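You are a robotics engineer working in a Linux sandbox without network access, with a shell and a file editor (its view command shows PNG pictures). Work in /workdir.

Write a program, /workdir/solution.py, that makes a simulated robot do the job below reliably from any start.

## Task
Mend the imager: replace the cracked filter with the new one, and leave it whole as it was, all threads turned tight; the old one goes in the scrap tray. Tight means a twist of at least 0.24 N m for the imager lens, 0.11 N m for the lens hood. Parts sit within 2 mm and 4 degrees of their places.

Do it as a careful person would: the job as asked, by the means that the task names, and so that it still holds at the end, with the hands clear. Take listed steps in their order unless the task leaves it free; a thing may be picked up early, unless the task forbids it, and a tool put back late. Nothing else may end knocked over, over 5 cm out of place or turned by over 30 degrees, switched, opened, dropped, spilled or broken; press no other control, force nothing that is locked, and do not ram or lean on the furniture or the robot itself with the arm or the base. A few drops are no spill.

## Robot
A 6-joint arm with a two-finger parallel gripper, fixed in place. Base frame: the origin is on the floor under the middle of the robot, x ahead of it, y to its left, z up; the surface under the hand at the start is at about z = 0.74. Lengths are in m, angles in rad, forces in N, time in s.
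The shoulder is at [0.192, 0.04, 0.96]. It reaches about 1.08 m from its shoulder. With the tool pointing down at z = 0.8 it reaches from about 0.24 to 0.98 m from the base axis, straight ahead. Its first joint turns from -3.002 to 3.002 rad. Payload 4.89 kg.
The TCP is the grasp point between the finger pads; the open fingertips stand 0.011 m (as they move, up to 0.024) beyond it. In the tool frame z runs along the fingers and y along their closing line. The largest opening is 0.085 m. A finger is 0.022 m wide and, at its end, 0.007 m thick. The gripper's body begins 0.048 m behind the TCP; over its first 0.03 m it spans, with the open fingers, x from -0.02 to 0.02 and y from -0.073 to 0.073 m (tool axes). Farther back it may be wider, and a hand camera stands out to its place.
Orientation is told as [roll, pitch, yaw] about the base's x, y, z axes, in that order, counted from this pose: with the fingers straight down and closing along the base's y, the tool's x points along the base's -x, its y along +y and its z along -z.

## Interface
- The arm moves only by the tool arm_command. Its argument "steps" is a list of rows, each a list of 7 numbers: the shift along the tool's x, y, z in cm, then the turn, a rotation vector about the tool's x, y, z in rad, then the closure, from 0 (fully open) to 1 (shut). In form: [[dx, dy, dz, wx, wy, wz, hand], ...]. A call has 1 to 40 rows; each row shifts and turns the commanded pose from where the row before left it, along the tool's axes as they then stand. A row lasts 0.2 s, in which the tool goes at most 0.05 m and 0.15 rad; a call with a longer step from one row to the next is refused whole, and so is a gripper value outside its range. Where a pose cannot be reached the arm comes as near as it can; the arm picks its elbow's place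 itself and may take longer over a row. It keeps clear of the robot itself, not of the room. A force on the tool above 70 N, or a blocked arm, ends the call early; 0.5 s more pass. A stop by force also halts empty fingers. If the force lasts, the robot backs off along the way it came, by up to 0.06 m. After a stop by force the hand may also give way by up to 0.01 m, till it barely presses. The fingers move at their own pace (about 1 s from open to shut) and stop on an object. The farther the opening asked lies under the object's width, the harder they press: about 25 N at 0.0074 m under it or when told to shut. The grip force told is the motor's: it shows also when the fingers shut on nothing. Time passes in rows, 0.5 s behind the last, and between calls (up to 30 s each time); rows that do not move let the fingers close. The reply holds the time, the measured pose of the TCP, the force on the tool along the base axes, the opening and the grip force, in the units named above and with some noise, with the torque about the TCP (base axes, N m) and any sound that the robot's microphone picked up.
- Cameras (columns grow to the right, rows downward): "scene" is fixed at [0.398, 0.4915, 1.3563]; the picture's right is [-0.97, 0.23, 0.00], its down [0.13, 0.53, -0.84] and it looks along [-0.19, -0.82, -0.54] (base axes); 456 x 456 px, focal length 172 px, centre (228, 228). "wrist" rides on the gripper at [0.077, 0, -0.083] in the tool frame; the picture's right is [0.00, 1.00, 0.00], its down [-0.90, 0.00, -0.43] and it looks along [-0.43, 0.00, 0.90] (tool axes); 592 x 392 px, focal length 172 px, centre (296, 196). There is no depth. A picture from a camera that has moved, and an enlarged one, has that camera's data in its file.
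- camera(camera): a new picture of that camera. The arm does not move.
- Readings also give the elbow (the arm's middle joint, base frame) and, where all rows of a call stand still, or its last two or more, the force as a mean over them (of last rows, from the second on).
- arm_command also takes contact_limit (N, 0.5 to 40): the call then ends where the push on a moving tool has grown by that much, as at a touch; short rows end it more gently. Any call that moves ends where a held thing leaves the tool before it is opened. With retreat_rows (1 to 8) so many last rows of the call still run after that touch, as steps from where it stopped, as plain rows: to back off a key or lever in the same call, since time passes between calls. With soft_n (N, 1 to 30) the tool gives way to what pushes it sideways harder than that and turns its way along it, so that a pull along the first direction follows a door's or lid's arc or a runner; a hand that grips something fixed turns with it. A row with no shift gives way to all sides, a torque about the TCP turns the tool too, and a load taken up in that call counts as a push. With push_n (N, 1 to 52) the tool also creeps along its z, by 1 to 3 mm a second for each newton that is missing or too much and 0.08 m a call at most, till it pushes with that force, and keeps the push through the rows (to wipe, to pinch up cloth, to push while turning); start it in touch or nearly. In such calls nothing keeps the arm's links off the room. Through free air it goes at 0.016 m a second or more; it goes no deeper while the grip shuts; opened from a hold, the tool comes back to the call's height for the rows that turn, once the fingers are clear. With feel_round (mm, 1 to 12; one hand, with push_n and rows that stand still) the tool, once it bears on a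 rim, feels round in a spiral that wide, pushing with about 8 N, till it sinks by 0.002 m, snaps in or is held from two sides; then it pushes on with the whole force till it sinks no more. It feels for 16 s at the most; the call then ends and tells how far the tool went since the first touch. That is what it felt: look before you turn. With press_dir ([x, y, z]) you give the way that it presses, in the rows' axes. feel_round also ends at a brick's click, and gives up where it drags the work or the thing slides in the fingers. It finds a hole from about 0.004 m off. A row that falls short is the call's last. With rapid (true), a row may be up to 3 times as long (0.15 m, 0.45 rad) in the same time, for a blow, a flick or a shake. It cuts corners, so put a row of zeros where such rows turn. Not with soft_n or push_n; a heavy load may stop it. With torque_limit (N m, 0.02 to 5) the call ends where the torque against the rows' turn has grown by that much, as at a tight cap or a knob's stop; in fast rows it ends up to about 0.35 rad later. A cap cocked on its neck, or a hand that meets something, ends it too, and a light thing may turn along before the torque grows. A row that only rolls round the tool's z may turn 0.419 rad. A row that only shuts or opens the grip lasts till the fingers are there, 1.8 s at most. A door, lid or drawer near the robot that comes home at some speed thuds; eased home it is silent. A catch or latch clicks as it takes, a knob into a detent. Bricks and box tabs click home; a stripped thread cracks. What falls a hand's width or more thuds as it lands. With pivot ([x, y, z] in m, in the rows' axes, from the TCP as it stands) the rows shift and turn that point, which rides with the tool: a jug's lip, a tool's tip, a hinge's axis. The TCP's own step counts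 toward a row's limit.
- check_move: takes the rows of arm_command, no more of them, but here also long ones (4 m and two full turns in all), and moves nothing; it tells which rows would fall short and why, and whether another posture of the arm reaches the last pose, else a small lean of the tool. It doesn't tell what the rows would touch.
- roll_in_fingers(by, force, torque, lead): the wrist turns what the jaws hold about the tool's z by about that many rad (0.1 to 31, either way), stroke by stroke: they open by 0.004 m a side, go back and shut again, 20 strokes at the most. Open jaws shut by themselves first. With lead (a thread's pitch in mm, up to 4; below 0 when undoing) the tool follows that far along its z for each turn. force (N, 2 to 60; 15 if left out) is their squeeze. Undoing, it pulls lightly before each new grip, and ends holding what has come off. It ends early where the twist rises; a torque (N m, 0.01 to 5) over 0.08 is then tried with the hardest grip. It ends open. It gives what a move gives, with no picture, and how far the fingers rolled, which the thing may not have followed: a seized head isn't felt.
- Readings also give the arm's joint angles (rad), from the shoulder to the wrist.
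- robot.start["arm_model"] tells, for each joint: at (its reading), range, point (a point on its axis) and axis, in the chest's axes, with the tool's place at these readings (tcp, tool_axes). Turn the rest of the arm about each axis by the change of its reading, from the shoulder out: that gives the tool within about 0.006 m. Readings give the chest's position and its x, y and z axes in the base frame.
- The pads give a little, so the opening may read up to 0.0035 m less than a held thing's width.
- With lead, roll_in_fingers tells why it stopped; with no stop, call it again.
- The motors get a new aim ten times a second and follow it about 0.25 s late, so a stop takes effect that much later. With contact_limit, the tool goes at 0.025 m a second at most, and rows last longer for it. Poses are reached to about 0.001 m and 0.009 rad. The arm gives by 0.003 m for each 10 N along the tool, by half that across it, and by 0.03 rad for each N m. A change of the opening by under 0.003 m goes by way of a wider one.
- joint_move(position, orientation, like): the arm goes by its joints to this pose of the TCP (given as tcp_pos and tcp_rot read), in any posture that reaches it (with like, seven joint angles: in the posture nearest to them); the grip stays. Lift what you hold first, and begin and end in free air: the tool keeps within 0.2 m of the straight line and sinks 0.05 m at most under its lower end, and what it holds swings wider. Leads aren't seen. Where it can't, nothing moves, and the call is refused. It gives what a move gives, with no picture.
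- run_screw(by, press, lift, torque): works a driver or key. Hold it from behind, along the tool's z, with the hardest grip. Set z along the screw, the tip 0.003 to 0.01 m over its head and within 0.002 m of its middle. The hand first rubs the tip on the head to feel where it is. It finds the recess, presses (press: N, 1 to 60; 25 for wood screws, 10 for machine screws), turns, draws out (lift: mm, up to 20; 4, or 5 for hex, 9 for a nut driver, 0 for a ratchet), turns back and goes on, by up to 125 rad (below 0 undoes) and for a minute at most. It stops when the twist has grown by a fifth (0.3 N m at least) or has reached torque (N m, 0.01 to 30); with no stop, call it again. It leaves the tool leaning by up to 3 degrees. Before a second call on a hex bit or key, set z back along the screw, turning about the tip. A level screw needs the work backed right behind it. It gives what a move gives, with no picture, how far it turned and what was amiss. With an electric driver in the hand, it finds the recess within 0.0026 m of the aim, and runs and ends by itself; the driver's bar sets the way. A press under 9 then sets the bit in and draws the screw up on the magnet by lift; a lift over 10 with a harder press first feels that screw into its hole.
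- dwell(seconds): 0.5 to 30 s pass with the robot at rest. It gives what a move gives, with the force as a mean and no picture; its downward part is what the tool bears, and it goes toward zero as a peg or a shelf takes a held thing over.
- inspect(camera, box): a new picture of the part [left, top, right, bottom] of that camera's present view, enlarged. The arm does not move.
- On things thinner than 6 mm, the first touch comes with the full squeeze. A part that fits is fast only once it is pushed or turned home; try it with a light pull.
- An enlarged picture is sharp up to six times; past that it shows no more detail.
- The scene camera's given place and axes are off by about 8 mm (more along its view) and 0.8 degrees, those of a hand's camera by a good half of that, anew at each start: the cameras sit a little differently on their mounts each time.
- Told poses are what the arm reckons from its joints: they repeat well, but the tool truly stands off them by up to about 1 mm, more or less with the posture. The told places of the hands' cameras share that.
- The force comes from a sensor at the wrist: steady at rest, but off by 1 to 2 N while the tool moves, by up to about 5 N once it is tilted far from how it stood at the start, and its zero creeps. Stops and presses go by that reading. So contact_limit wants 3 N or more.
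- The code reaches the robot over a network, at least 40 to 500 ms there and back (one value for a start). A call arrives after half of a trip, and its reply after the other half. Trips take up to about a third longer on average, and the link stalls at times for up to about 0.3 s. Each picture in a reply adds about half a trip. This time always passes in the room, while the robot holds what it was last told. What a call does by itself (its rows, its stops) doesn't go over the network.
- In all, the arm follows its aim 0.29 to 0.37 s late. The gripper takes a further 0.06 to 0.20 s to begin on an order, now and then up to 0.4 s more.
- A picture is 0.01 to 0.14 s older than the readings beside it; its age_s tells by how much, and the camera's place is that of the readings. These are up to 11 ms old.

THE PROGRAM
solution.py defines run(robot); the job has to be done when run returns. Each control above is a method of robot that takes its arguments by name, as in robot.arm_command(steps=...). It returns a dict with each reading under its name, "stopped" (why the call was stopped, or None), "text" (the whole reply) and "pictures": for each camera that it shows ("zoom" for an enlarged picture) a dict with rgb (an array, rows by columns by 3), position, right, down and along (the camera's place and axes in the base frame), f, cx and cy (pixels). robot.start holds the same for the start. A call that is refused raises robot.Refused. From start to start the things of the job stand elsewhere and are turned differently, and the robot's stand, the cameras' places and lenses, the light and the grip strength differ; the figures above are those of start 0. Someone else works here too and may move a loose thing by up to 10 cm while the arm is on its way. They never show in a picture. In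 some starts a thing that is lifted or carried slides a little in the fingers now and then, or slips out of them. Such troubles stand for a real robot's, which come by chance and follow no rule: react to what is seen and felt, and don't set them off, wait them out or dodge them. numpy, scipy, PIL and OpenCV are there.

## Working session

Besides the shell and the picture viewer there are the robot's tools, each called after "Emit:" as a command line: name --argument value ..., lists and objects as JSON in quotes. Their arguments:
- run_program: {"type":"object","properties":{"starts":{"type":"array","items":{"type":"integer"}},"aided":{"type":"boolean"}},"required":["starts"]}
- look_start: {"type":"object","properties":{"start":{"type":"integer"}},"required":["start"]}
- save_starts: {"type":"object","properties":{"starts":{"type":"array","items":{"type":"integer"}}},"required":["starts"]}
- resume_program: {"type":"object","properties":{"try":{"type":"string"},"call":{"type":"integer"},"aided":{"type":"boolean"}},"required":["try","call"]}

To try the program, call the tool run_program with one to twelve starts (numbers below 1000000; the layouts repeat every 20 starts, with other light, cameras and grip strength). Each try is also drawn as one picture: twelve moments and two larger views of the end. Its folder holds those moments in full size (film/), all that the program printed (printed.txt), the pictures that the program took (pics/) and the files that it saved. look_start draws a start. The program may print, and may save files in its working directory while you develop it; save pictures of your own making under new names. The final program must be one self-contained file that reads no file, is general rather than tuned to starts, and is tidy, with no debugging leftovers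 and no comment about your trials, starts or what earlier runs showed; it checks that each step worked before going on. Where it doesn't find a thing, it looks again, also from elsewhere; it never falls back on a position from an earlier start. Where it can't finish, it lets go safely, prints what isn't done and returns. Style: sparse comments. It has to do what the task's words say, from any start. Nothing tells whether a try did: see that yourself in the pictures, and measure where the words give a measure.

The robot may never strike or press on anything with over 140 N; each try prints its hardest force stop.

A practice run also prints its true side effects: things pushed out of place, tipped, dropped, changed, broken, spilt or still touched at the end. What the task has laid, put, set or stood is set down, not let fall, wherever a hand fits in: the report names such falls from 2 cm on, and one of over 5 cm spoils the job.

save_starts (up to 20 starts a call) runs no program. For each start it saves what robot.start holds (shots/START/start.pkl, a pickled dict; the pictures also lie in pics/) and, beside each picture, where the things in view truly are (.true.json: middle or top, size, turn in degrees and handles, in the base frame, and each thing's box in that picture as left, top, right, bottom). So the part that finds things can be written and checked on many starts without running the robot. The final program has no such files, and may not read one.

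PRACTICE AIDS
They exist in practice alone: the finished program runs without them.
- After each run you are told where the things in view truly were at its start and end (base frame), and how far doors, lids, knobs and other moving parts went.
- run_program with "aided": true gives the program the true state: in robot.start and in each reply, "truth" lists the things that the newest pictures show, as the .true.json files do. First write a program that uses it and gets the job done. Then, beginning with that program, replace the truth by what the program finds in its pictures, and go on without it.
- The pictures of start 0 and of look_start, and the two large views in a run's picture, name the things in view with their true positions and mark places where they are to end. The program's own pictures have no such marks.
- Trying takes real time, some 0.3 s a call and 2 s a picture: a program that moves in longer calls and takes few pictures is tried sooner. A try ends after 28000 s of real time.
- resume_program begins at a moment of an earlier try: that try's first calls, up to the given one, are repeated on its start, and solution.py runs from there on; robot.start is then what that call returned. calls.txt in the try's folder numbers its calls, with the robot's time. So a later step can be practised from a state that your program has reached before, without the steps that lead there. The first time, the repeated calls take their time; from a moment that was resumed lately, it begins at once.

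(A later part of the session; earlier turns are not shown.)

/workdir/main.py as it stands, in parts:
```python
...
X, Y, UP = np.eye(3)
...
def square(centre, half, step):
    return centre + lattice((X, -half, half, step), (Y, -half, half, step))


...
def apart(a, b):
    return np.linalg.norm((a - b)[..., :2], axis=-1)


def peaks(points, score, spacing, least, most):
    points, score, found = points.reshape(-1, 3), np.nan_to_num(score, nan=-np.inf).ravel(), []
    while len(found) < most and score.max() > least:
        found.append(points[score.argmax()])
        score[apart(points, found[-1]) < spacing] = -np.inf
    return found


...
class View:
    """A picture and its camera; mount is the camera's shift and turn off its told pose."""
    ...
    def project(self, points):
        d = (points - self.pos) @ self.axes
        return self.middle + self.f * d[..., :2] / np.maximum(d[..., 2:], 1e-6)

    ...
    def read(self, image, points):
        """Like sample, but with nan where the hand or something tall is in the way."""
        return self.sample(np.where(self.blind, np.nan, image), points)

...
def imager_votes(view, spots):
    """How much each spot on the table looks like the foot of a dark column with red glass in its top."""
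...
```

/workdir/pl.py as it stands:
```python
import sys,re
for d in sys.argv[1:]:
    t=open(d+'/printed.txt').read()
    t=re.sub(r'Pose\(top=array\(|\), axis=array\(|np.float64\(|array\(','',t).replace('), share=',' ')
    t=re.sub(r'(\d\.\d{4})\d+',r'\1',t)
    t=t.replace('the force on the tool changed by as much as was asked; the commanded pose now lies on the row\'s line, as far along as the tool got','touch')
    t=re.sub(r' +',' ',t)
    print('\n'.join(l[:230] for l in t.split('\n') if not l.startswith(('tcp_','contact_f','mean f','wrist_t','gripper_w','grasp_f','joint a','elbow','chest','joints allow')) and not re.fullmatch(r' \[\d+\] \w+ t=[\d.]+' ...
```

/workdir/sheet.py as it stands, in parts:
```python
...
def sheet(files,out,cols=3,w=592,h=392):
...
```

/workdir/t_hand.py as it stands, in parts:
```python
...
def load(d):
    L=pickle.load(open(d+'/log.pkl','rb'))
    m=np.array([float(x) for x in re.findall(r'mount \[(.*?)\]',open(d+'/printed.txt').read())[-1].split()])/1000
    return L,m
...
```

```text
tcp_rot: [0.007, -0.004, -1.915]
contact_force: [0.1, 0.1, -0.5]
mean force: [0.07, -0.03, -0.09]
wrist_torque: [0.01, 0.01, 0.01]
gripper_width: 0.0741
grasp_force: 0.0
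joint angles: [0.798, 0.761, 0.0, 1.19, 1.951, 1.578, 2.712]
elbow: [0.2599, 0.2149, 1.2681]
chest position: [-0.0001, 0.0, 0.96]
chest axes: [[1.0, 0.0, 0.0], [0.0, 1.0, 0.0], [0.0, 0.0, 1.0]]
fingers rolled: 19.199
strokes: 7
twist 1.775 0.04
twist 1.749 0.019999999999999997
twist 1.724 0.0
twist 1.7 0.019999999999999997
twist 1.676 0.019999999999999997
twist 1.653 0.019999999999999997
twist 1.627 0.01
twist 1.599 0.019999999999999997
twist 1.576 0.03
twist 1.552 0.049999999999999996
twist 1.525 0.0
twist 1.501 0.03
twist 1.478 0.019999999999999997
twist 1.45 0.04
twist 1.429 0.019999999999999997
twist 1.403 0.01
twist 1.377 0.0
twist 1.351 0.01
twist 1.335 0.13
twist 1.309 0.16999999999999998
twist 1.285 0.15
twist 1.258 0.16999999999999998
twist 1.238 0.18
twist 1.206 0.19999999999999998
twist 1.185 0.19
twist 1.159 0.16999999999999998
twist 1.131 0.16
twist 1.121 0.48
  [173] t=412.9 arm_command stopped: stopped in row 6: the force on the tool changed by as much as was asked; the commanded pose now lies on the row's line, as far along as the tool got F=[-0.6, 0.0, 0.7] p=[0.4946, 0.6357, 0.9045] w=0.0405
over -9.999999999998899e-05
```

```bash
cd /workdir && cat > loads.py <<'E'
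import sys,re,numpy as np
for d in sys.argv[1:]:
    import os
    t=open(d+('/log.txt' if os.path.exists(d+'/log.txt') else '/printed.txt')).read()
    out=[]
    for l in t.split('\n'):
        n=[float(x) for x in re.findall(r'(?<![a-z\d])-?\d+\.\d*(?:e-?\d+)?',l)]
        if l.startswith('load'): out.append(f"{l.split()[1][0]}({n[0]*1e3:.1f},{n[2]*1e3:.1f},{np.degrees(n[3]):.0f}°,{n[6]:.2f})")
        elif l.startswith('examine'): out.append(f"|ex {l.split()[1]} d={np.hypot(n[0]-n[3],n[1]-n[4])*1e3:.0f} s={n[-1]:.2f}")
        elif l.startswith('lower'): out.append(f"low{n[2]*1e3:.1f}")
        elif l.startswith('felt'): out.append(f"felt{n[0]*1e3:.1f}")
    print(d[-7:],' '.join(out))
E
python3 loads.py runs/016_*; grep -h -i "sound\|heard" runs/016_*/printed.txt | head; grep -h "^imager" runs/016_start{0,1,2,3,5,6,7,8,9,10,12}/printed.txt | sed 's/Pose.*share//'
```

```text
_start0 l(-1.1,-0.9,0°,0.81) l(-1.2,-1.0,0°,0.92) l(-1.2,-1.2,-0°,0.89) l(-1.2,-1.1,0°,0.93) low-0.1 |ex old d=1 s=0.99 f(-0.3,11.4,1°,1.00) f(0.1,12.4,1°,0.96) f(0.2,12.5,1°,0.94) f(0.3,12.2,1°,0.95) low0.2 |ex new d=1 s=1.00 |ex new d=9 s=0.00 |ex new d=1 s=1.00 f(1.2,11.5,1°,1.00) f(1.0,16.6,0°,0.97) f(0.9,16.8,0°,0.97) f(0.5,17.3,1°,1.00) low-0.6 |ex hood d=1 s=0.90 l(1.1,-2.8,0°,0.90) l(1.6,-3.6,0°,0.82) l(0.7,-3.6,0°,0.87) l(-2.3,-2.4,-3°,0.66) low3.4 l(-1.6,-2.8,-2°,0.66) felt-1.1
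_start1 l(-9.2,3.3,-8°,0.55) l(0.5,-1.9,-0°,0.90) l(0.5,-1.9,-0°,0.92) l(0.6,-1.5,-0°,0.96) low-0.4 |ex old d=0 s=1.00 f(0.4,10.8,0°,1.00)
start10 l(-1.1,-0.4,1°,0.84) l(-1.1,-0.7,1°,0.85) l(-1.1,-0.8,1°,0.93) l(-1.0,-0.6,1°,0.91) low-0.3 |ex old d=0 s=1.00 f(-0.1,12.0,0°,0.96) f(-0.2,12.0,0°,0.96) f(0.1,11.3,0°,0.95) f(-0.0,11.2,0°,0.94) low-0.2 |ex new d=4 s=1.00 f(0.6,11.7,0°,0.96) f(1.2,11.6,0°,0.97) f(0.6,11.8,0°,0.99) f(0.8,11.8,0°,0.99) low4.2 f(0.8,11.3,1°,0.98) felt-0.5 |ex hood d=0 s=0.96 l(-0.2,-3.7,1°,0.95) l(0.3,-3.8,1°,0.84) l(0.1,-4.0,1°,0.88) l(2.2,-4.3,3°,0.71) low0.4
start11 
start12 l(-1.7,-1.6,-3°,0.69) l(0.7,-2.4,1°,0.87) l(0.1,-1.9,-0°,0.85) l(0.9,-2.4,1°,0.85) low0.5 |ex old d=0 s=1.00 f(0.6,11.2,0°,0.99) f(0.7,11.0,0°,1.00) f(0.7,10.8,0°,0.99) f(1.1,10.9,0°,0.99) low-0.1 |ex new d=1 s=1.00 f(0.4,10.7,1°,0.99) f(0.5,10.4,0°,0.96) f(0.3,10.4,1°,0.98) f(0.2,10.5,1°,0.98) low-0.1 |ex hood d=1 s=0.98 l(-0.0,-3.8,0°,0.93) l(-0.1,-4.0,0°,0.83) l(-0.4,-3.9,0°,0.90) l(-3.6,-3.7,-3°,0.72) low2.2 l(3.4,-5.2,2°,0.68) felt1.4
_start2 l(-2.7,-0.4,-4°,0.65) l(0.4,-1.4,-0°,0.94) l(0.3,-1.5,-0°,0.92) l(1.0,-1.5,0°,0.94) low-0.1 |ex old d=0 s=1.00 f(-0.5,11.2,1°,1.00) f(-0.3,11.2,1°,0.99) f(-0.2,11.7,0°,0.99) f(0.1,10.9,1°,0.96) low-0.3 |ex new d=3 s=1.00 f(0.1,11.4,1°,0.95) f(0.6,11.3,1°,0.97) f(0.1,11.3,1°,0.97) f(0.2,10.7,0°,0.91) low0.5 |ex hood d=0 s=0.94 l(0.3,-2.3,0°,0.94) l(0.6,-8.4,1°,0.87) l(0.2,-8.2,1°,0.94) l(0.4,-8.3,1°,0.84) low-0.0
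_start3 l(-4.8,0.2,-6°,0.66) l(-0.1,-1.1,0°,0.96) l(-0.1,-1.4,0°,0.93) l(-0.2,-1.3,0°,0.96) low0.0 |ex old d=0 s=1.00 f(0.3,11.0,0°,0.96)
_start5 l(0.1,-0.5,-1°,0.86) l(0.1,-0.8,-1°,0.92) l(0.3,-0.7,-1°,0.92) l(0.3,-0.7,-1°,0.91) low0.3 |ex old d=0 s=1.00 f(-0.8,11.8,0°,0.97) f(-0.8,12.0,1°,0.99) f(-0.5,12.2,0°,0.98) f(-0.5,12.2,1°,0.97) low-0.6 |ex new d=10 s=1.00 |ex new d=0 s=1.00 f(0.3,11.1,0°,0.92) f(0.2,11.8,0°,0.89) f(0.5,11.2,0°,0.89) f(-0.1,11.7,0°,0.90) low-0.6 |ex hood d=1 s=0.95 l(-0.3,-3.2,0°,0.93) l(-0.3,-4.3,0°,0.83) l(-0.9,-3.9,0°,0.90) l(3.2,-6.5,1°,0.65) low2.1 l(2.9,-6.0,2°,0.66) felt1.7
_start6 l(-5.9,1.4,-5°,0.60) l(0.4,-1.4,1°,0.93) l(0.2,-1.4,0°,0.92) l(0.3,-1.4,1°,0.94) low-0.3 |ex old d=0 s=1.00 f(-0.2,11.2,0°,0.99) f(-0.4,10.8,0°,0.97) f(-0.2,10.7,0°,0.96) f(-0.5,11.1,-0°,0.95) low-0.2 |ex new d=0 s=1.00 f(0.0,11.3,0°,0.99) f(-0.3,11.4,0°,0.99) f(-0.4,11.6,0°,0.99) f(-0.0,11.7,0°,1.00) low-0.2 |ex hood d=1 s=0.95 l(-0.1,-3.3,0°,0.91) l(0.4,-3.3,-0°,0.80) l(-0.2,-3.5,0°,0.89) l(1.7,-4.3,3°,0.68) low2.5 l(1.7,-3.8,3°,0.69) felt0.5
_start7 l(-3.0,0.4,-4°,0.69) |ex old d=0 s=1.00 f(-0.7,11.1,0°,0.97) f(-1.1,11.3,0°,0.98) f(-1.1,11.1,0°,0.98) f(-0.8,11.1,1°,0.97) low-0.4 |ex new d=2 s=1.00 f(0.6,11.3,0°,0.92) f(1.0,11.1,0°,0.91) f(0.6,11.3,0°,0.91) f(0.8,11.3,0°,0.91) low-0.3 |ex hood d=9 s=0.88 |ex hood d=0 s=0.84 l(0.0,-2.2,0°,0.88) l(0.7,-2.8,0°,0.85) l(0.0,-2.1,1°,0.92) l(3.4,-3.6,3°,0.65) low1.2
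_start8 l(-4.1,0.2,-5°,0.64) l(0.0,-1.7,1°,0.94) l(0.1,-1.6,0°,0.91) l(-0.1,-1.5,0°,0.95) low-0.3 |ex old d=0 s=1.00 f(-0.6,12.0,0°,0.97)
_start9 l(-3.2,-1.6,-6°,0.68) l(-0.4,-2.9,-2°,0.89) l(-0.4,-2.7,-2°,0.89) l(-0.3,-2.6,-2°,0.89) low0.3 |ex old d=0 s=1.00 f(-0.3,11.3,-0°,0.95)
imager [ 0.48  -0.536  0.74 ] =np.float64(0.9615384615384616))
imager [0.448 0.648 0.74 ] =np.float64(0.9395604395604396))
imager [0.384 0.632 0.74 ] =np.float64(0.9505494505494505))
imager [0.448 0.68  0.74 ] =np.float64(0.9281767955801105))
imager [0.488 0.584 0.74 ] =np.float64(0.945054945054945))
imager [0.4   0.592 0.74 ] =np.float64(0.9666666666666667))
imager [0.4   0.632 0.74 ] =np.float64(0.9835164835164835))
imager [0.44  0.576 0.74 ] =np.float64(0.9668508287292817))
imager [0.504 0.688 0.74 ] =np.float64(0.9505494505494505))
imager [ 0.536 -0.488  0.74 ] =np.float64(0.945054945054945))
imager [0.504 0.64  0.74 ] =np.float64(0.8956043956043956))
```

```bash
cd /workdir && python3 - <<'E'
from main import *; import pickle; from sheet import sheet
L=pickle.load(open('runs/016_start11/log.pkl','rb'))
spots = square(0.74 * UP, 1.0, 0.008).reshape(-1, 3)
spots = spots[(abs(apart(spots, 0) - 0.62) < 0.33) & (spots[:, 0] > -0.3)]
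votes, weights = np.zeros(len(spots)), np.full(len(spots), 1.0)
V=[View(p,on_hand=p['kind']!='scene') for p in L[:4]]
for view in V:
    vote = imager_votes(view, spots)
    weight = np.isfinite(vote) * np.clip(0.7 / np.linalg.norm(spots - view.pos, axis=1), 0, 2) ** 2
    votes, weights = votes + weight * np.nan_to_num(vote), weights + weight
P=peaks(spots,votes/weights,0.06,0,5); 
for p in P+[np.array([0.394,0.735,0.74])]: print(p,(votes/weights)[apart(spots,p).argmin()],[np.round(imager_votes(v,p[None]),2) for v in V])
ims=[]
for v in V:
    im=v.rgb[...,::-1].astype(np.uint8).copy()
    for k,p in enumerate(P+[np.array([0.394,0.735,0.74])]):
        a,b=v.project(np.array([p,p+0.14*UP])).clip(-9999,9999).astype(int); cv2.line(im,tuple(a),tuple(b),(0,255,0) if k<5 else (255,0,255),1); cv2.putText(im,str(k),tuple(a),0,0.4,(0,255,255))
    ims.append(im)
sheet(ims,'v/a.png',2,800,530)
E
```

```text
[ 0.56  -0.472  0.74 ] 0.5039088177978399 [array([0.95], dtype=float32), array([nan], dtype=float32), array([nan], dtype=float32), array([nan], dtype=float32)]
[0.752 0.024 0.74 ] 0.4359557817918333 [array([-0.4], dtype=float32), array([nan], dtype=float32), array([nan], dtype=float32), array([0.94], dtype=float32)]
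[0.416 0.624 0.74 ] 0.42213988731570357 [array([0.67], dtype=float32), array([nan], dtype=float32), array([0.74], dtype=float32), array([nan], dtype=float32)]
[0.736 0.168 0.74 ] 0.3758983342492441 [array([-0.37], dtype=float32), array([0.63], dtype=float32), array([nan], dtype=float32), array([0.51], dtype=float32)]
[ 0.56 -0.4   0.74] 0.373250664304282 [array([0.73], dtype=float32), array([nan], dtype=float32), array([nan], dtype=float32), array([nan], dtype=float32)]
[0.394 0.735 0.74 ] 0.0751275420657714 [array([0.56], dtype=float32), array([nan], dtype=float32), array([nan], dtype=float32), array([nan], dtype=float32)]
```

View /workdir/v/a.png

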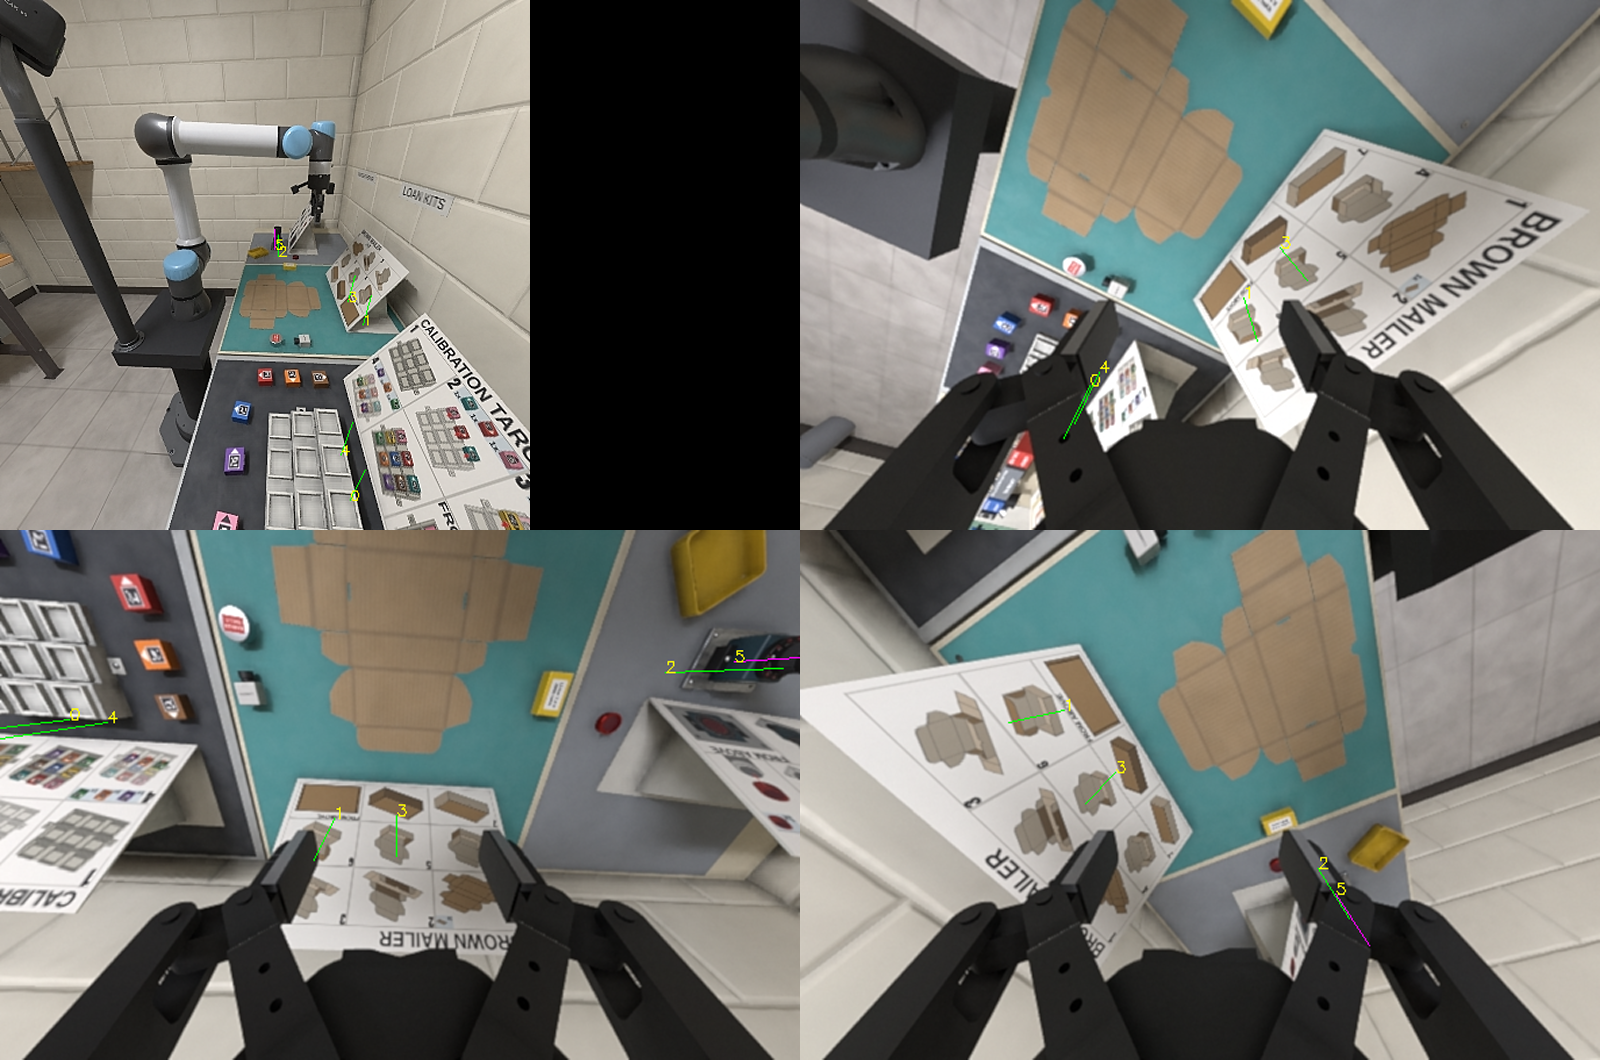

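```bash
cd /workdir && python3 pl.py runs/016_start7 | grep -v "^twist\|^cal" | sed -n '6,22p;38,52p'; python3 pl.py runs/016_start0 | grep -A8 -m1 "examine new"; python3 pl.py runs/016_start5 | grep -B2 -m1 "examine new"; sed -n 58,70p runs/016_start7/calls.txt | cut -c1-220
```

```text
things {'tray': [0.3841, 0.8095, 0.7441]), 'new filter': [0.4691, 0.4735, 0.7541])} mat [106.5881 104.8506 101.5354]
roll t: 149.0
fingers rolled: -14.486
strokes: 6
 [57] t=183.2 roll_in_fingers stopped: it has come off its thread and is still held F=[0.6, 0.1, -0.3] p=[0.3942, 0.6352, 0.8886] w=0.0497
roll t: 183.2
fingers rolled: -6.283
strokes: 3
stopped: it has come off its thread and is still held
 [59] zoom t=184.2 lens hood [0.394, 0.635, 0.871] tilt 1;
load lens hood [-0.003 , -0.0007, 0.0004][-0.0687, -0. , -0.9976] 0.6858)) 0.0497
free [[0.3581, 0.4755, 0.7401])] 0.0888
 [63] wrist t=190.4 lens hood [0.312, 0.434, 0.778] tilt 46;
free [[0.3941, 0.5035, 0.7401])] 0.0466
 [64] t=191.6 arm_command stopped: stopped in row 2: the held thing left the tool; the commanded pose is now the measured one F=[0.3, -0.3, 0.5] p=[0.2745, 0.4436, 0.9305] w=0.0385
park_hood: stopped in row 2: the held thing left the tool; the commanded pose is now the measured one
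 [71] zoom t=200.8 lens hood [0.355, 0.426, 0.758] tilt 0;
load filter [ 0.0006, -0.0008, 0.0113][ 0.0064, 0. , -1. ] 0.9177)) 0.0387
 [101] zoom t=242.8 new filter [0.394, 0.634, 0.895] tilt 1;
load filter [ 0.001 , -0.0007, 0.0111][ 0.003, -0. , -1. ] 0.9051)) 0.0387
 [103] zoom t=245.0 new filter [0.394, 0.635, 0.877] tilt 0;
load filter [ 0.0006, -0.0006, 0.0113][ 0.0038, -0. , -1. ] 0.9137)) 0.0387
 [105] t=248.9 arm_command stopped: stopped in row 8: touch F=[1.0, 0.5, 1.2] p=[0.3934, 0.6349, 0.8791] w=0.0387
 [106] zoom t=248.9 new filter [0.394, 0.635, 0.861] tilt 0;
load filter [ 0.0008, -0.0006, 0.0113][ 0.0013, 0. , -1. ] 0.9094)) 0.0387
lower [ 0.0002 -0.0001 -0.0003] [1.0, 0.5, 1.2] stopped in row 8: touch
seated [ 0.0001 -0.0003 -0.0001] [0.3942, 0.6352, 0.868 ][-0.0005, -0.006 , 1. ] 1.0))
examine hood [0.3581 0.4345 0.7761] [0.3554, 0.4264, 0.7755][0., 0., 1.] 0.8761))
examine hood [0.3554 0.4264 0.7755] [0.3553, 0.4267, 0.7759][0., 0., 1.] 0.8437))
load lens hood [ 0. , 0.0001, -0.0022][ 0.0081, 0. , -1. ] 0.8794)) 0.0497
 [131] zoom t=285.4 lens hood [0.395, 0.635, 0.913] tilt 1;
load lens hood [ 0.0007, 0. , -0.0028][ 0.0063, -0. , -1. ] 0.8526)) 0.0497
examine new filter [ 0.236 -0.5252 0.7539] [ 0.2368, -0.5261, 0.7537][0., 0., 1.] 1.0))
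fit_new_filter: the filter is not in the fingers
 [108] zoom t=219.9 new filter [0.196, -0.444, 0.747] tilt 0;
examine new filter [ 0.236 -0.5252 0.7539] [ 0.243 , -0.5302, 0.7539][0., 0., 1.] 0.0)
examine new filter [ 0.197 -0.4412 0.7539] [ 0.1966, -0.442 , 0.7537][0., 0., 1.] 1.0))
load filter [0.0012, 0.0001, 0.0115][ 0.0093, -0. , -1. ] 1.0)) 0.0397
 [123] zoom t=239.1 new filter [0.485, -0.544, 0.889] tilt 1;
load filter [ 0.001 , -0.0006, 0.0166][ 0.0009, 0. , -1. ] 0.9699)) 0.0397
 [125] zoom t=240.8 new filter [0.485, -0.544, 0.877] tilt 1;
load filter [-0.0005, -0.0001, 0.0122][ 0.0119, 0. , -0.9999] 0.9655)) 0.0397
lower [-0.0003 -0.0001 -0.0006] [0.1, -0.1, 1.0] stopped in row 7: touch
examine new filter [0.3502 0.3784 0.7538] [0.3431, 0.3709, 0.7536][0., 0., 1.] 1.0))
58 184.2 s arm_command
59 184.3 s inspect
60 187.1 s arm_command
61 188.2 s arm_command
62 190.4 s arm_command
63 190.6 s camera
64 191.6 s arm_command
65 193.0 s arm_command
66 194.4 s arm_command
67 196.2 s arm_command
68 197.2 s arm_command
69 199.5 s arm_command
70 200.8 s arm_command
```

```bash
cd /workdir && wc -l main.py dev.py && sed -n 1,330p main.py
```

```text
  845 main.py
   31 dev.py
  876 total
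"""Replaces the imager's cracked filter: hood off, old filter to the scrap tray, new filter on, hood tight."""
import warnings
from collections import namedtuple

import cv2
import numpy as np
from scipy import ndimage
from scipy.optimize import least_squares
from scipy.spatial import cKDTree
from scipy.spatial.transform import Rotation

X, Y, UP = np.eye(3)
TABLE = 0.74        # first guess; a touch on the hood gives the true height
HOOD_TOP = 0.142    # over the table, screwed home
FILTER_TOP = 0.128
TRAY = (0.11, 0.09, 0.026)
TRAY_FLOOR = 0.004
FINGERTIP = 0.0225  # beyond the TCP, half shut
LOOKOUT = 0.34      # a height of the TCP over the table that clears all that stands on it
THREAD_LEAD = 0.75  # mm
TIGHT = 0.3         # N m, through the hood into the lens below it

# A round edge of a part: how far under its top, how the shade steps outward (0: either way), on which side it shows.
Edge = namedtuple("Edge", "radius depth sign side")
Part = namedtuple("Part", "name radius height grip_depth red edges")
HOOD = Part("lens hood", 0.025, 0.036, 0.026, False, (
    Edge(0.02477, 0, 1, "far"), Edge(0.02246, 0, 1, "far"), Edge(0.02246, 0, 0, "near"), Edge(0.0248, 0.036, 1, "near")))
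HOOD_RIM = HOOD._replace(edges=HOOD.edges[:3])
FILTER = Part("filter", 0.02, 0.014, 0.0115, True, (
    Edge(0.0198, 0, -1, "far"), Edge(0.01517, 0, 1, "all"), Edge(0.0197, 0.014, -1, "near")))
Pose = namedtuple("Pose", "top axis share")


class Trouble(Exception):
    """A step has not worked."""


def lattice(*spans):
    """The points of a grid; each span is (direction, from, to, step)."""
    points = np.zeros(3)
    for direction, low, high, step in spans:
        points = points[..., None, :] + np.arange(low, high + step / 2, step)[:, None] * direction
    return points


def square(centre, half, step):
    return centre + lattice((X, -half, half, step), (Y, -half, half, step))


def spokes(axis, count):
    side = np.cross(axis, X if abs(axis[0]) < 0.9 else Y)
    side /= np.linalg.norm(side)
    turn = np.arange(count) * 2 * np.pi / count
    return np.outer(np.cos(turn), side) + np.outer(np.sin(turn), np.cross(axis, side))


def apart(a, b):
    return np.linalg.norm((a - b)[..., :2], axis=-1)


def peaks(points, score, spacing, least, most):
    points, score, found = points.reshape(-1, 3), np.nan_to_num(score, nan=-np.inf).ravel(), []
    while len(found) < most and score.max() > least:
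        found.append(points[score.argmax()])
        score[apart(points, found[-1]) < spacing] = -np.inf
    return found


def tool_axes(yaw, pitch=0.0, roll=0.0):
    return Rotation.from_euler("xyz", [roll, pitch, yaw]).as_matrix() * [-1, 1, -1]


class View:
    """A picture and its camera; mount is the camera's shift and turn off its told pose."""

    def __init__(self, picture, mount=np.zeros(6), on_hand=True):
        self.rgb = np.asarray(picture["rgb"], np.float32)
        self.f, self.middle = picture["f"], np.array([picture["cx"], picture["cy"]]) - 0.5
        u, _, vt = np.linalg.svd(np.array([picture[k] for k in ("right", "down", "along")], float).T)
        self.told = np.array(picture["position"], float), u @ vt
        self.adjust(mount)
        rows, columns = np.indices(self.rgb.shape[:2])
        x, y = (columns - self.middle[0]) / self.f, (rows - self.middle[1]) / self.f
        self.blind = (on_hand & (y > 0.12) & (abs(x) < 0.5 + 1.2 * y)).astype(np.uint8)

    def adjust(self, mount):
        pos, axes = self.told
        self.pos = pos + axes @ mount[:3]
        self.axes = axes @ Rotation.from_rotvec(mount[3:]).as_matrix()

    def project(self, points):
        d = (points - self.pos) @ self.axes
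        return self.middle + self.f * d[..., :2] / np.maximum(d[..., 2:], 1e-6)

    def rays(self, pixels):
        d = (pixels - self.middle) / self.f
        return np.concatenate([d, np.ones_like(d[..., :1])], -1) @ self.axes.T

    def on_plane(self, pixels, point, normal):
        d = self.rays(pixels)
        return self.pos + d * ((point - self.pos) @ normal / (d @ normal))[..., None]

    def sample(self, image, points):
        pixels = self.project(points).reshape(-1, 2)
        values = ndimage.map_coordinates(image, pixels.T[::-1], np.float32, order=1, cval=np.nan)
        return values.reshape(points.shape[:-1])

    def read(self, image, points):
        """Like sample, but with nan where the hand or something tall is in the way."""
        return self.sample(np.where(self.blind, np.nan, image), points)

    def hide(self, points, radius):
        depth = (points - self.pos) @ self.axes[:, 2]
        for pixel, d in zip(self.project(points[depth > 0.03]), depth[depth > 0.03]):
            cv2.circle(self.blind, (int(pixel[0]), int(pixel[1])), int(self.f * radius / d), 1, -1)

    def shade(self, part, blur):
        image = self.rgb[..., 0] - self.rgb[..., 1] if part.red else self.rgb.mean(2)
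        return cv2.GaussianBlur(image, (0, 0), blur)


def rim_spokes(view, top, axis, edge, count):
    out = spokes(axis, count)
    facing = out @ (view.pos - top)
    return {"far": out[facing < 0.02], "near": out[facing > 0.035], "all": out}[edge.side]


def rim_scores(view, part, tops, axis):
    pixel = np.linalg.norm(tops.mean(0) - view.pos) / view.f
    image, gap = view.shade(part, max(0.8, 0.0004 / pixel)), max(0.0011, 1.2 * pixel)
    steps = []
    for edge in part.edges:
        out, middles = rim_spokes(view, tops.mean(0), axis, edge, 36), tops[:, None] - edge.depth * axis
        inner, outer = (view.sample(image, middles + out * (edge.radius + k)) for k in (-gap, gap))
        step = np.tanh((outer - inner) / (30.0 if part.red else 3.0 + 0.3 * np.minimum(inner, outer)))
        steps.append(edge.sign * step if edge.sign else abs(step))
    return np.nan_to_num(np.hstack(steps)).mean(1)


def rim_edges(view, part, top, axis, reach=0.001):
    """Rows of (column, row, radius, depth): where the part's edges show near this pose."""
    image, offsets, rows = view.shade(part, 0.9), np.linspace(-reach, reach, 41), []
    for edge in part.edges:
        out, middle = rim_spokes(view, top, axis, edge, 120), top - edge.depth * axis
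        profile = view.sample(image, middle + out[:, None] * (edge.radius + offsets)[:, None])
        slope = np.nan_to_num(ndimage.gaussian_filter1d(profile, 1.5, axis=1, order=1))
        slope = (edge.sign * slope).clip(0) if edge.sign else abs(slope)
        k = slope.argmax(1)
        good = (k > 1) & (k < 39) & (slope.sum(1) > (12 if part.red else 4))
        weight = (slope - 0.6 * slope.max(1, keepdims=True)).clip(0) * (abs(np.arange(41) - k[:, None]) <= 6)
        found = edge.radius + weight[good] @ offsets / weight[good].sum(1)
        pixels = view.project(middle + out[good] * found[:, None])
        rows.append(np.hstack([pixels, np.tile(edge[:2], (len(pixels), 1))]))
    return np.concatenate(rows)


def rim_misfit(view, edges, top, axis):
    """In mm."""
    middles = top - edges[:, 3:] * axis
    return 1000 * (np.linalg.norm(view.on_plane(edges[:, :2], middles, axis) - middles, axis=1) - edges[:, 2])


def rim_fit(view, part, top, axis, shifts, turns):
    """Refines a pose along these shifts and about these turns; share tells how much of the rim fits."""
    shifts, turns = np.reshape(shifts, (-1, 3)), np.reshape(turns, (-1, 3))

    def pose(x):
        turn = Rotation.from_rotvec(x[len(shifts):] @ turns / 20)
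        return top + x[:len(shifts)] @ shifts / 1000, turn.apply(axis)

    x = np.zeros(len(shifts) + len(turns))
    for reach in (0.0015, 0.0012, 0.001):
        edges = rim_edges(view, part, *pose(x), reach)
        if len(edges) < 30:
            return Pose(top, axis, 0.0)
        x = least_squares(lambda y: rim_misfit(view, edges, *pose(y)), x, loss="cauchy", f_scale=0.25).x
    wanted = sum(len(rim_spokes(view, *pose(x), edge, 120)) for edge in part.edges)
    return Pose(*pose(x), (abs(rim_misfit(view, edges, *pose(x))) < 0.4).sum() / wanted)


def find_rim(view, part, tops, axes, shifts, turns=()):
    """The best fit of the part's top face among these places and axes."""
    tops = tops.reshape(-1, 3)
    scores, fits = np.array([rim_scores(view, part, tops, axis) for axis in axes]), []
    for _ in range(5):
        a, k = np.unravel_index(scores.argmax(), scores.shape)
        fits.append(rim_fit(view, part, tops[k], axes[a], shifts, turns))
        scores[a, np.linalg.norm(tops - tops[k], axis=1) < 0.004] = -1
        if fits[-1].share > 0.9:
            break
    return max(fits, key=lambda fit: fit.share)


def find_upright(view, part, guess, reach, depth, step=0.001):
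    sight = (guess - view.pos) / abs(guess[2] - view.pos[2])
    tops = square(guess, reach, step)[..., None, :] + lattice((sight, -depth, depth, 3 * step))
    return find_rim(view, part, tops, [UP], np.eye(3) if depth else [X, Y])


def calibrate(views, tops, height):
    """The hand camera's mount and the hood's top, from views all round of that top at a known height."""
    def misfit(x):
        for view in views:
            view.adjust(x[:6] / 1000)
        rims = [rim_misfit(v, e, np.append(x[6:] / 1000, height), UP) for v, e in zip(views, edges)]
        return np.concatenate(rims + [x[:6] / 20])

    edges = [rim_edges(view, HOOD_RIM, top, UP) for view, top in zip(views, tops)]
    x = least_squares(misfit, np.append(np.zeros(6), 1000 * np.mean(tops, 0)[:2])).x
    x = least_squares(misfit, x, loss="cauchy", f_scale=0.25).x
    edges = [rim_edges(view, HOOD_RIM, np.append(x[6:] / 1000, height), UP) for view in views]
    x = least_squares(misfit, x, loss="cauchy", f_scale=0.25).x
    if np.median(abs(misfit(x))) > 0.25:
        raise Trouble("the views of the hood disagree")
    return x[:6] / 1000, np.append(x[6:] / 1000, height)


def cracked(view, pose):
    """Whether fine light lines cross the filter's glass."""
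    a, b = spokes(pose.axis, 4)[:2]
    grid = lattice((a, -0.016, 0.016, 0.00025), (b, -0.016, 0.016, 0.00025))
    glass = np.nan_to_num(view.sample(cv2.GaussianBlur(view.rgb[..., 1], (0, 0), 0.8), pose.top + grid))
    lines = cv2.morphologyEx(glass, cv2.MORPH_TOPHAT, np.ones((9, 9)))
    return np.percentile(lines[np.linalg.norm(grid, axis=-1) < 0.009], 95) > 15


def imager_votes(view, spots):
    """How much each spot on the table looks like the foot of a dark column with red glass in its top."""
    bright = view.rgb.max(2)
    light = np.log(cv2.GaussianBlur(bright, (0, 0), 0.8) + 10)
    red = cv2.GaussianBlur((view.rgb[..., 0] - view.rgb[..., 1:].max(2)) / (bright + 20), (0, 0), 1.0)
    side = np.cross(spots - view.pos, UP)
    side /= np.linalg.norm(side, axis=1, keepdims=True) + 1e-9
    marks = []
    for height, inside, outside in ((0.13, 0.016, 0.04), (0.09, 0.01, 0.045), (0.045, 0.018, 0.055)):
        left, a, b, c, right = (view.read(light, spots + height * UP + k * side)
                                for k in (-outside, -inside, 0, inside, outside))
        marks.append(np.clip((np.minimum(left, right) - (a + b + c) / 3) / 0.6, -0.5, 1))
    mark = (np.mean(marks, 0) + np.min(marks, 0)) / 2
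    return mark + np.clip(view.read(red, spots + FILTER_TOP * UP) / 0.4, 0, 0.5) * (mark > 0.2)


def stereo(a, b):
    """The points in space that two views from side by side both show."""
    greys = [view.rgb.mean(2).astype(np.uint8) for view in (a, b)]
    corners = cv2.goodFeaturesToTrack(greys[0], 4000, 0.004, 3, mask=1 - a.blind)
    if corners is None:
        return np.zeros((0, 3))
    here = corners.reshape(-1, 2)
    guess = b.project(a.pos + 0.35 * a.rays(here)).astype(np.float32)
    options = dict(winSize=(9, 9), maxLevel=2, flags=cv2.OPTFLOW_USE_INITIAL_FLOW)
    there, went, error = cv2.calcOpticalFlowPyrLK(*greys, here, guess.copy(), **options)
    back, came, _ = cv2.calcOpticalFlowPyrLK(*greys[::-1], there, there + here - guess, **options)
    normal = np.cross(a.rays(here), b.rays(there))
    depth = (np.cross(b.pos - a.pos, b.rays(there)) * normal).sum(1) / ((normal ** 2).sum(1) + 1e-12)
    points = a.pos + a.rays(here) * depth[:, None]
    good = ((went & came) > 0).ravel() & (error.ravel() < 10) & (np.linalg.norm(back - here, axis=1) < 0.4)
    return points[good & (np.linalg.norm(b.project(points) - there, axis=1) < 0.7) & (depth > 0.08) & (depth < 0.6)]


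def fill_board(points, table):
    """Points all over the leaning board on which most of these lie, if there is one."""
    best, random = np.zeros(0, int), np.random.default_rng(0)
    for _ in range(300 if len(points) >= 30 else 0):
        a, b, c = points[random.choice(len(points), 3, replace=False)]
        normal = np.cross(b - a, c - a)
        normal /= np.linalg.norm(normal) + 1e-12
        near = np.flatnonzero(abs((points - a) @ normal) < 0.006)
        if abs(normal[2]) < 0.9 and len(near) > len(best):
            best = near
    if len(best) < 30:
        return np.zeros((0, 3))
    middle = points[best].mean(0)
    normal = np.linalg.svd(points[best] - middle, full_matrices=False)[2][2]
    level = np.cross(normal, UP) / np.linalg.norm(normal[:2])
    rise = np.cross(normal, level) / np.cross(normal, level)[2]
    width = np.sort((points[best] - middle) @ level)
    width = max(np.split(width, np.flatnonzero(np.diff(width) > 0.12) + 1), key=len)
    board = lattice((level, width[0] - 0.025, width[-1] + 0.025, 0.01), (rise, 0, 0.27, 0.01))
    return middle - rise * (middle[2] - table) + board.reshape(-1, 3)


def plan_view(views, grid):
    """The colour at each point of the grid, as most of the views see it."""
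    colours = [np.stack([view.read(view.rgb[..., k], grid) for k in range(3)], -1) for view in views]
    with warnings.catch_warnings():
        warnings.simplefilter("ignore")
        return np.nanmedian(colours, 0)


def find_tray(views, centre, table):
    """The middle of the yellow tray's floor and points along its rim, or None."""
    grid = square(np.append(centre[:2], table + 0.02), 0.4, 0.002)
    red, green, blue = np.moveaxis(plan_view(views, grid), -1, 0)
    yellow = ndimage.binary_opening((green > 1.6 * blue + 5) & (red > 0.95 * green) & (green > 0.55 * red))
    labels, count = ndimage.label(ndimage.binary_fill_holes(yellow))
    for k in range(1, count + 1):
        box = cv2.minAreaRect(1000 * grid[labels == k][:, :2].astype(np.float32))
        size = np.sort(box[1])[::-1] / 1000
        if abs(size - TRAY[:2]).max() < 0.016 and (labels == k).sum() * 0.002 ** 2 > 0.75 * size.prod():
            corners = np.insert(cv2.boxPoints(box) / 1000, 2, table + TRAY[2], axis=1)
            rim = np.linspace(corners, np.roll(corners, 1, 0), 12).reshape(-1, 3)
            return np.append(corners.mean(0)[:2], table + TRAY_FLOOR), rim
    return None


def hand_points(opening):
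    """Points all through the gripper and its camera, in the tool's axes."""
    half, step = opening / 2, 0.012
    boxes = (((-0.011, 0.011), (half, half + 0.008), (-0.02, FINGERTIP)),
             ((-0.02, 0.02), (half - 0.01, half + 0.03), (-0.078, -0.025)),
             ((-0.06, 0.045), (0, 0.045), (-0.11, -0.075)),
             ((-0.045, 0.045), (0, 0.045), (-0.22, -0.2)),
             ((0.05, 0.1), (0, 0.02), (-0.11, -0.07)))
    sides = [np.stack(np.meshgrid(*[np.linspace(a, b, int((b - a) / step) + 2) for a, b in box]), -1).reshape(-1, 3)
             for box in boxes]
    return np.concatenate(sides + [side * [1, -1, 1] for side in sides])


class Arm:
    def __init__(self, robot):
        self.robot, self.now, self.closure = robot, robot.start, 0.0

    @property
    def pos(self):
        return np.array(self.now["tcp_pos"], float)

    @property
    def angles(self):
        """Yaw, pitch and roll; the yaw is counted on through the wrist's whole range."""
```

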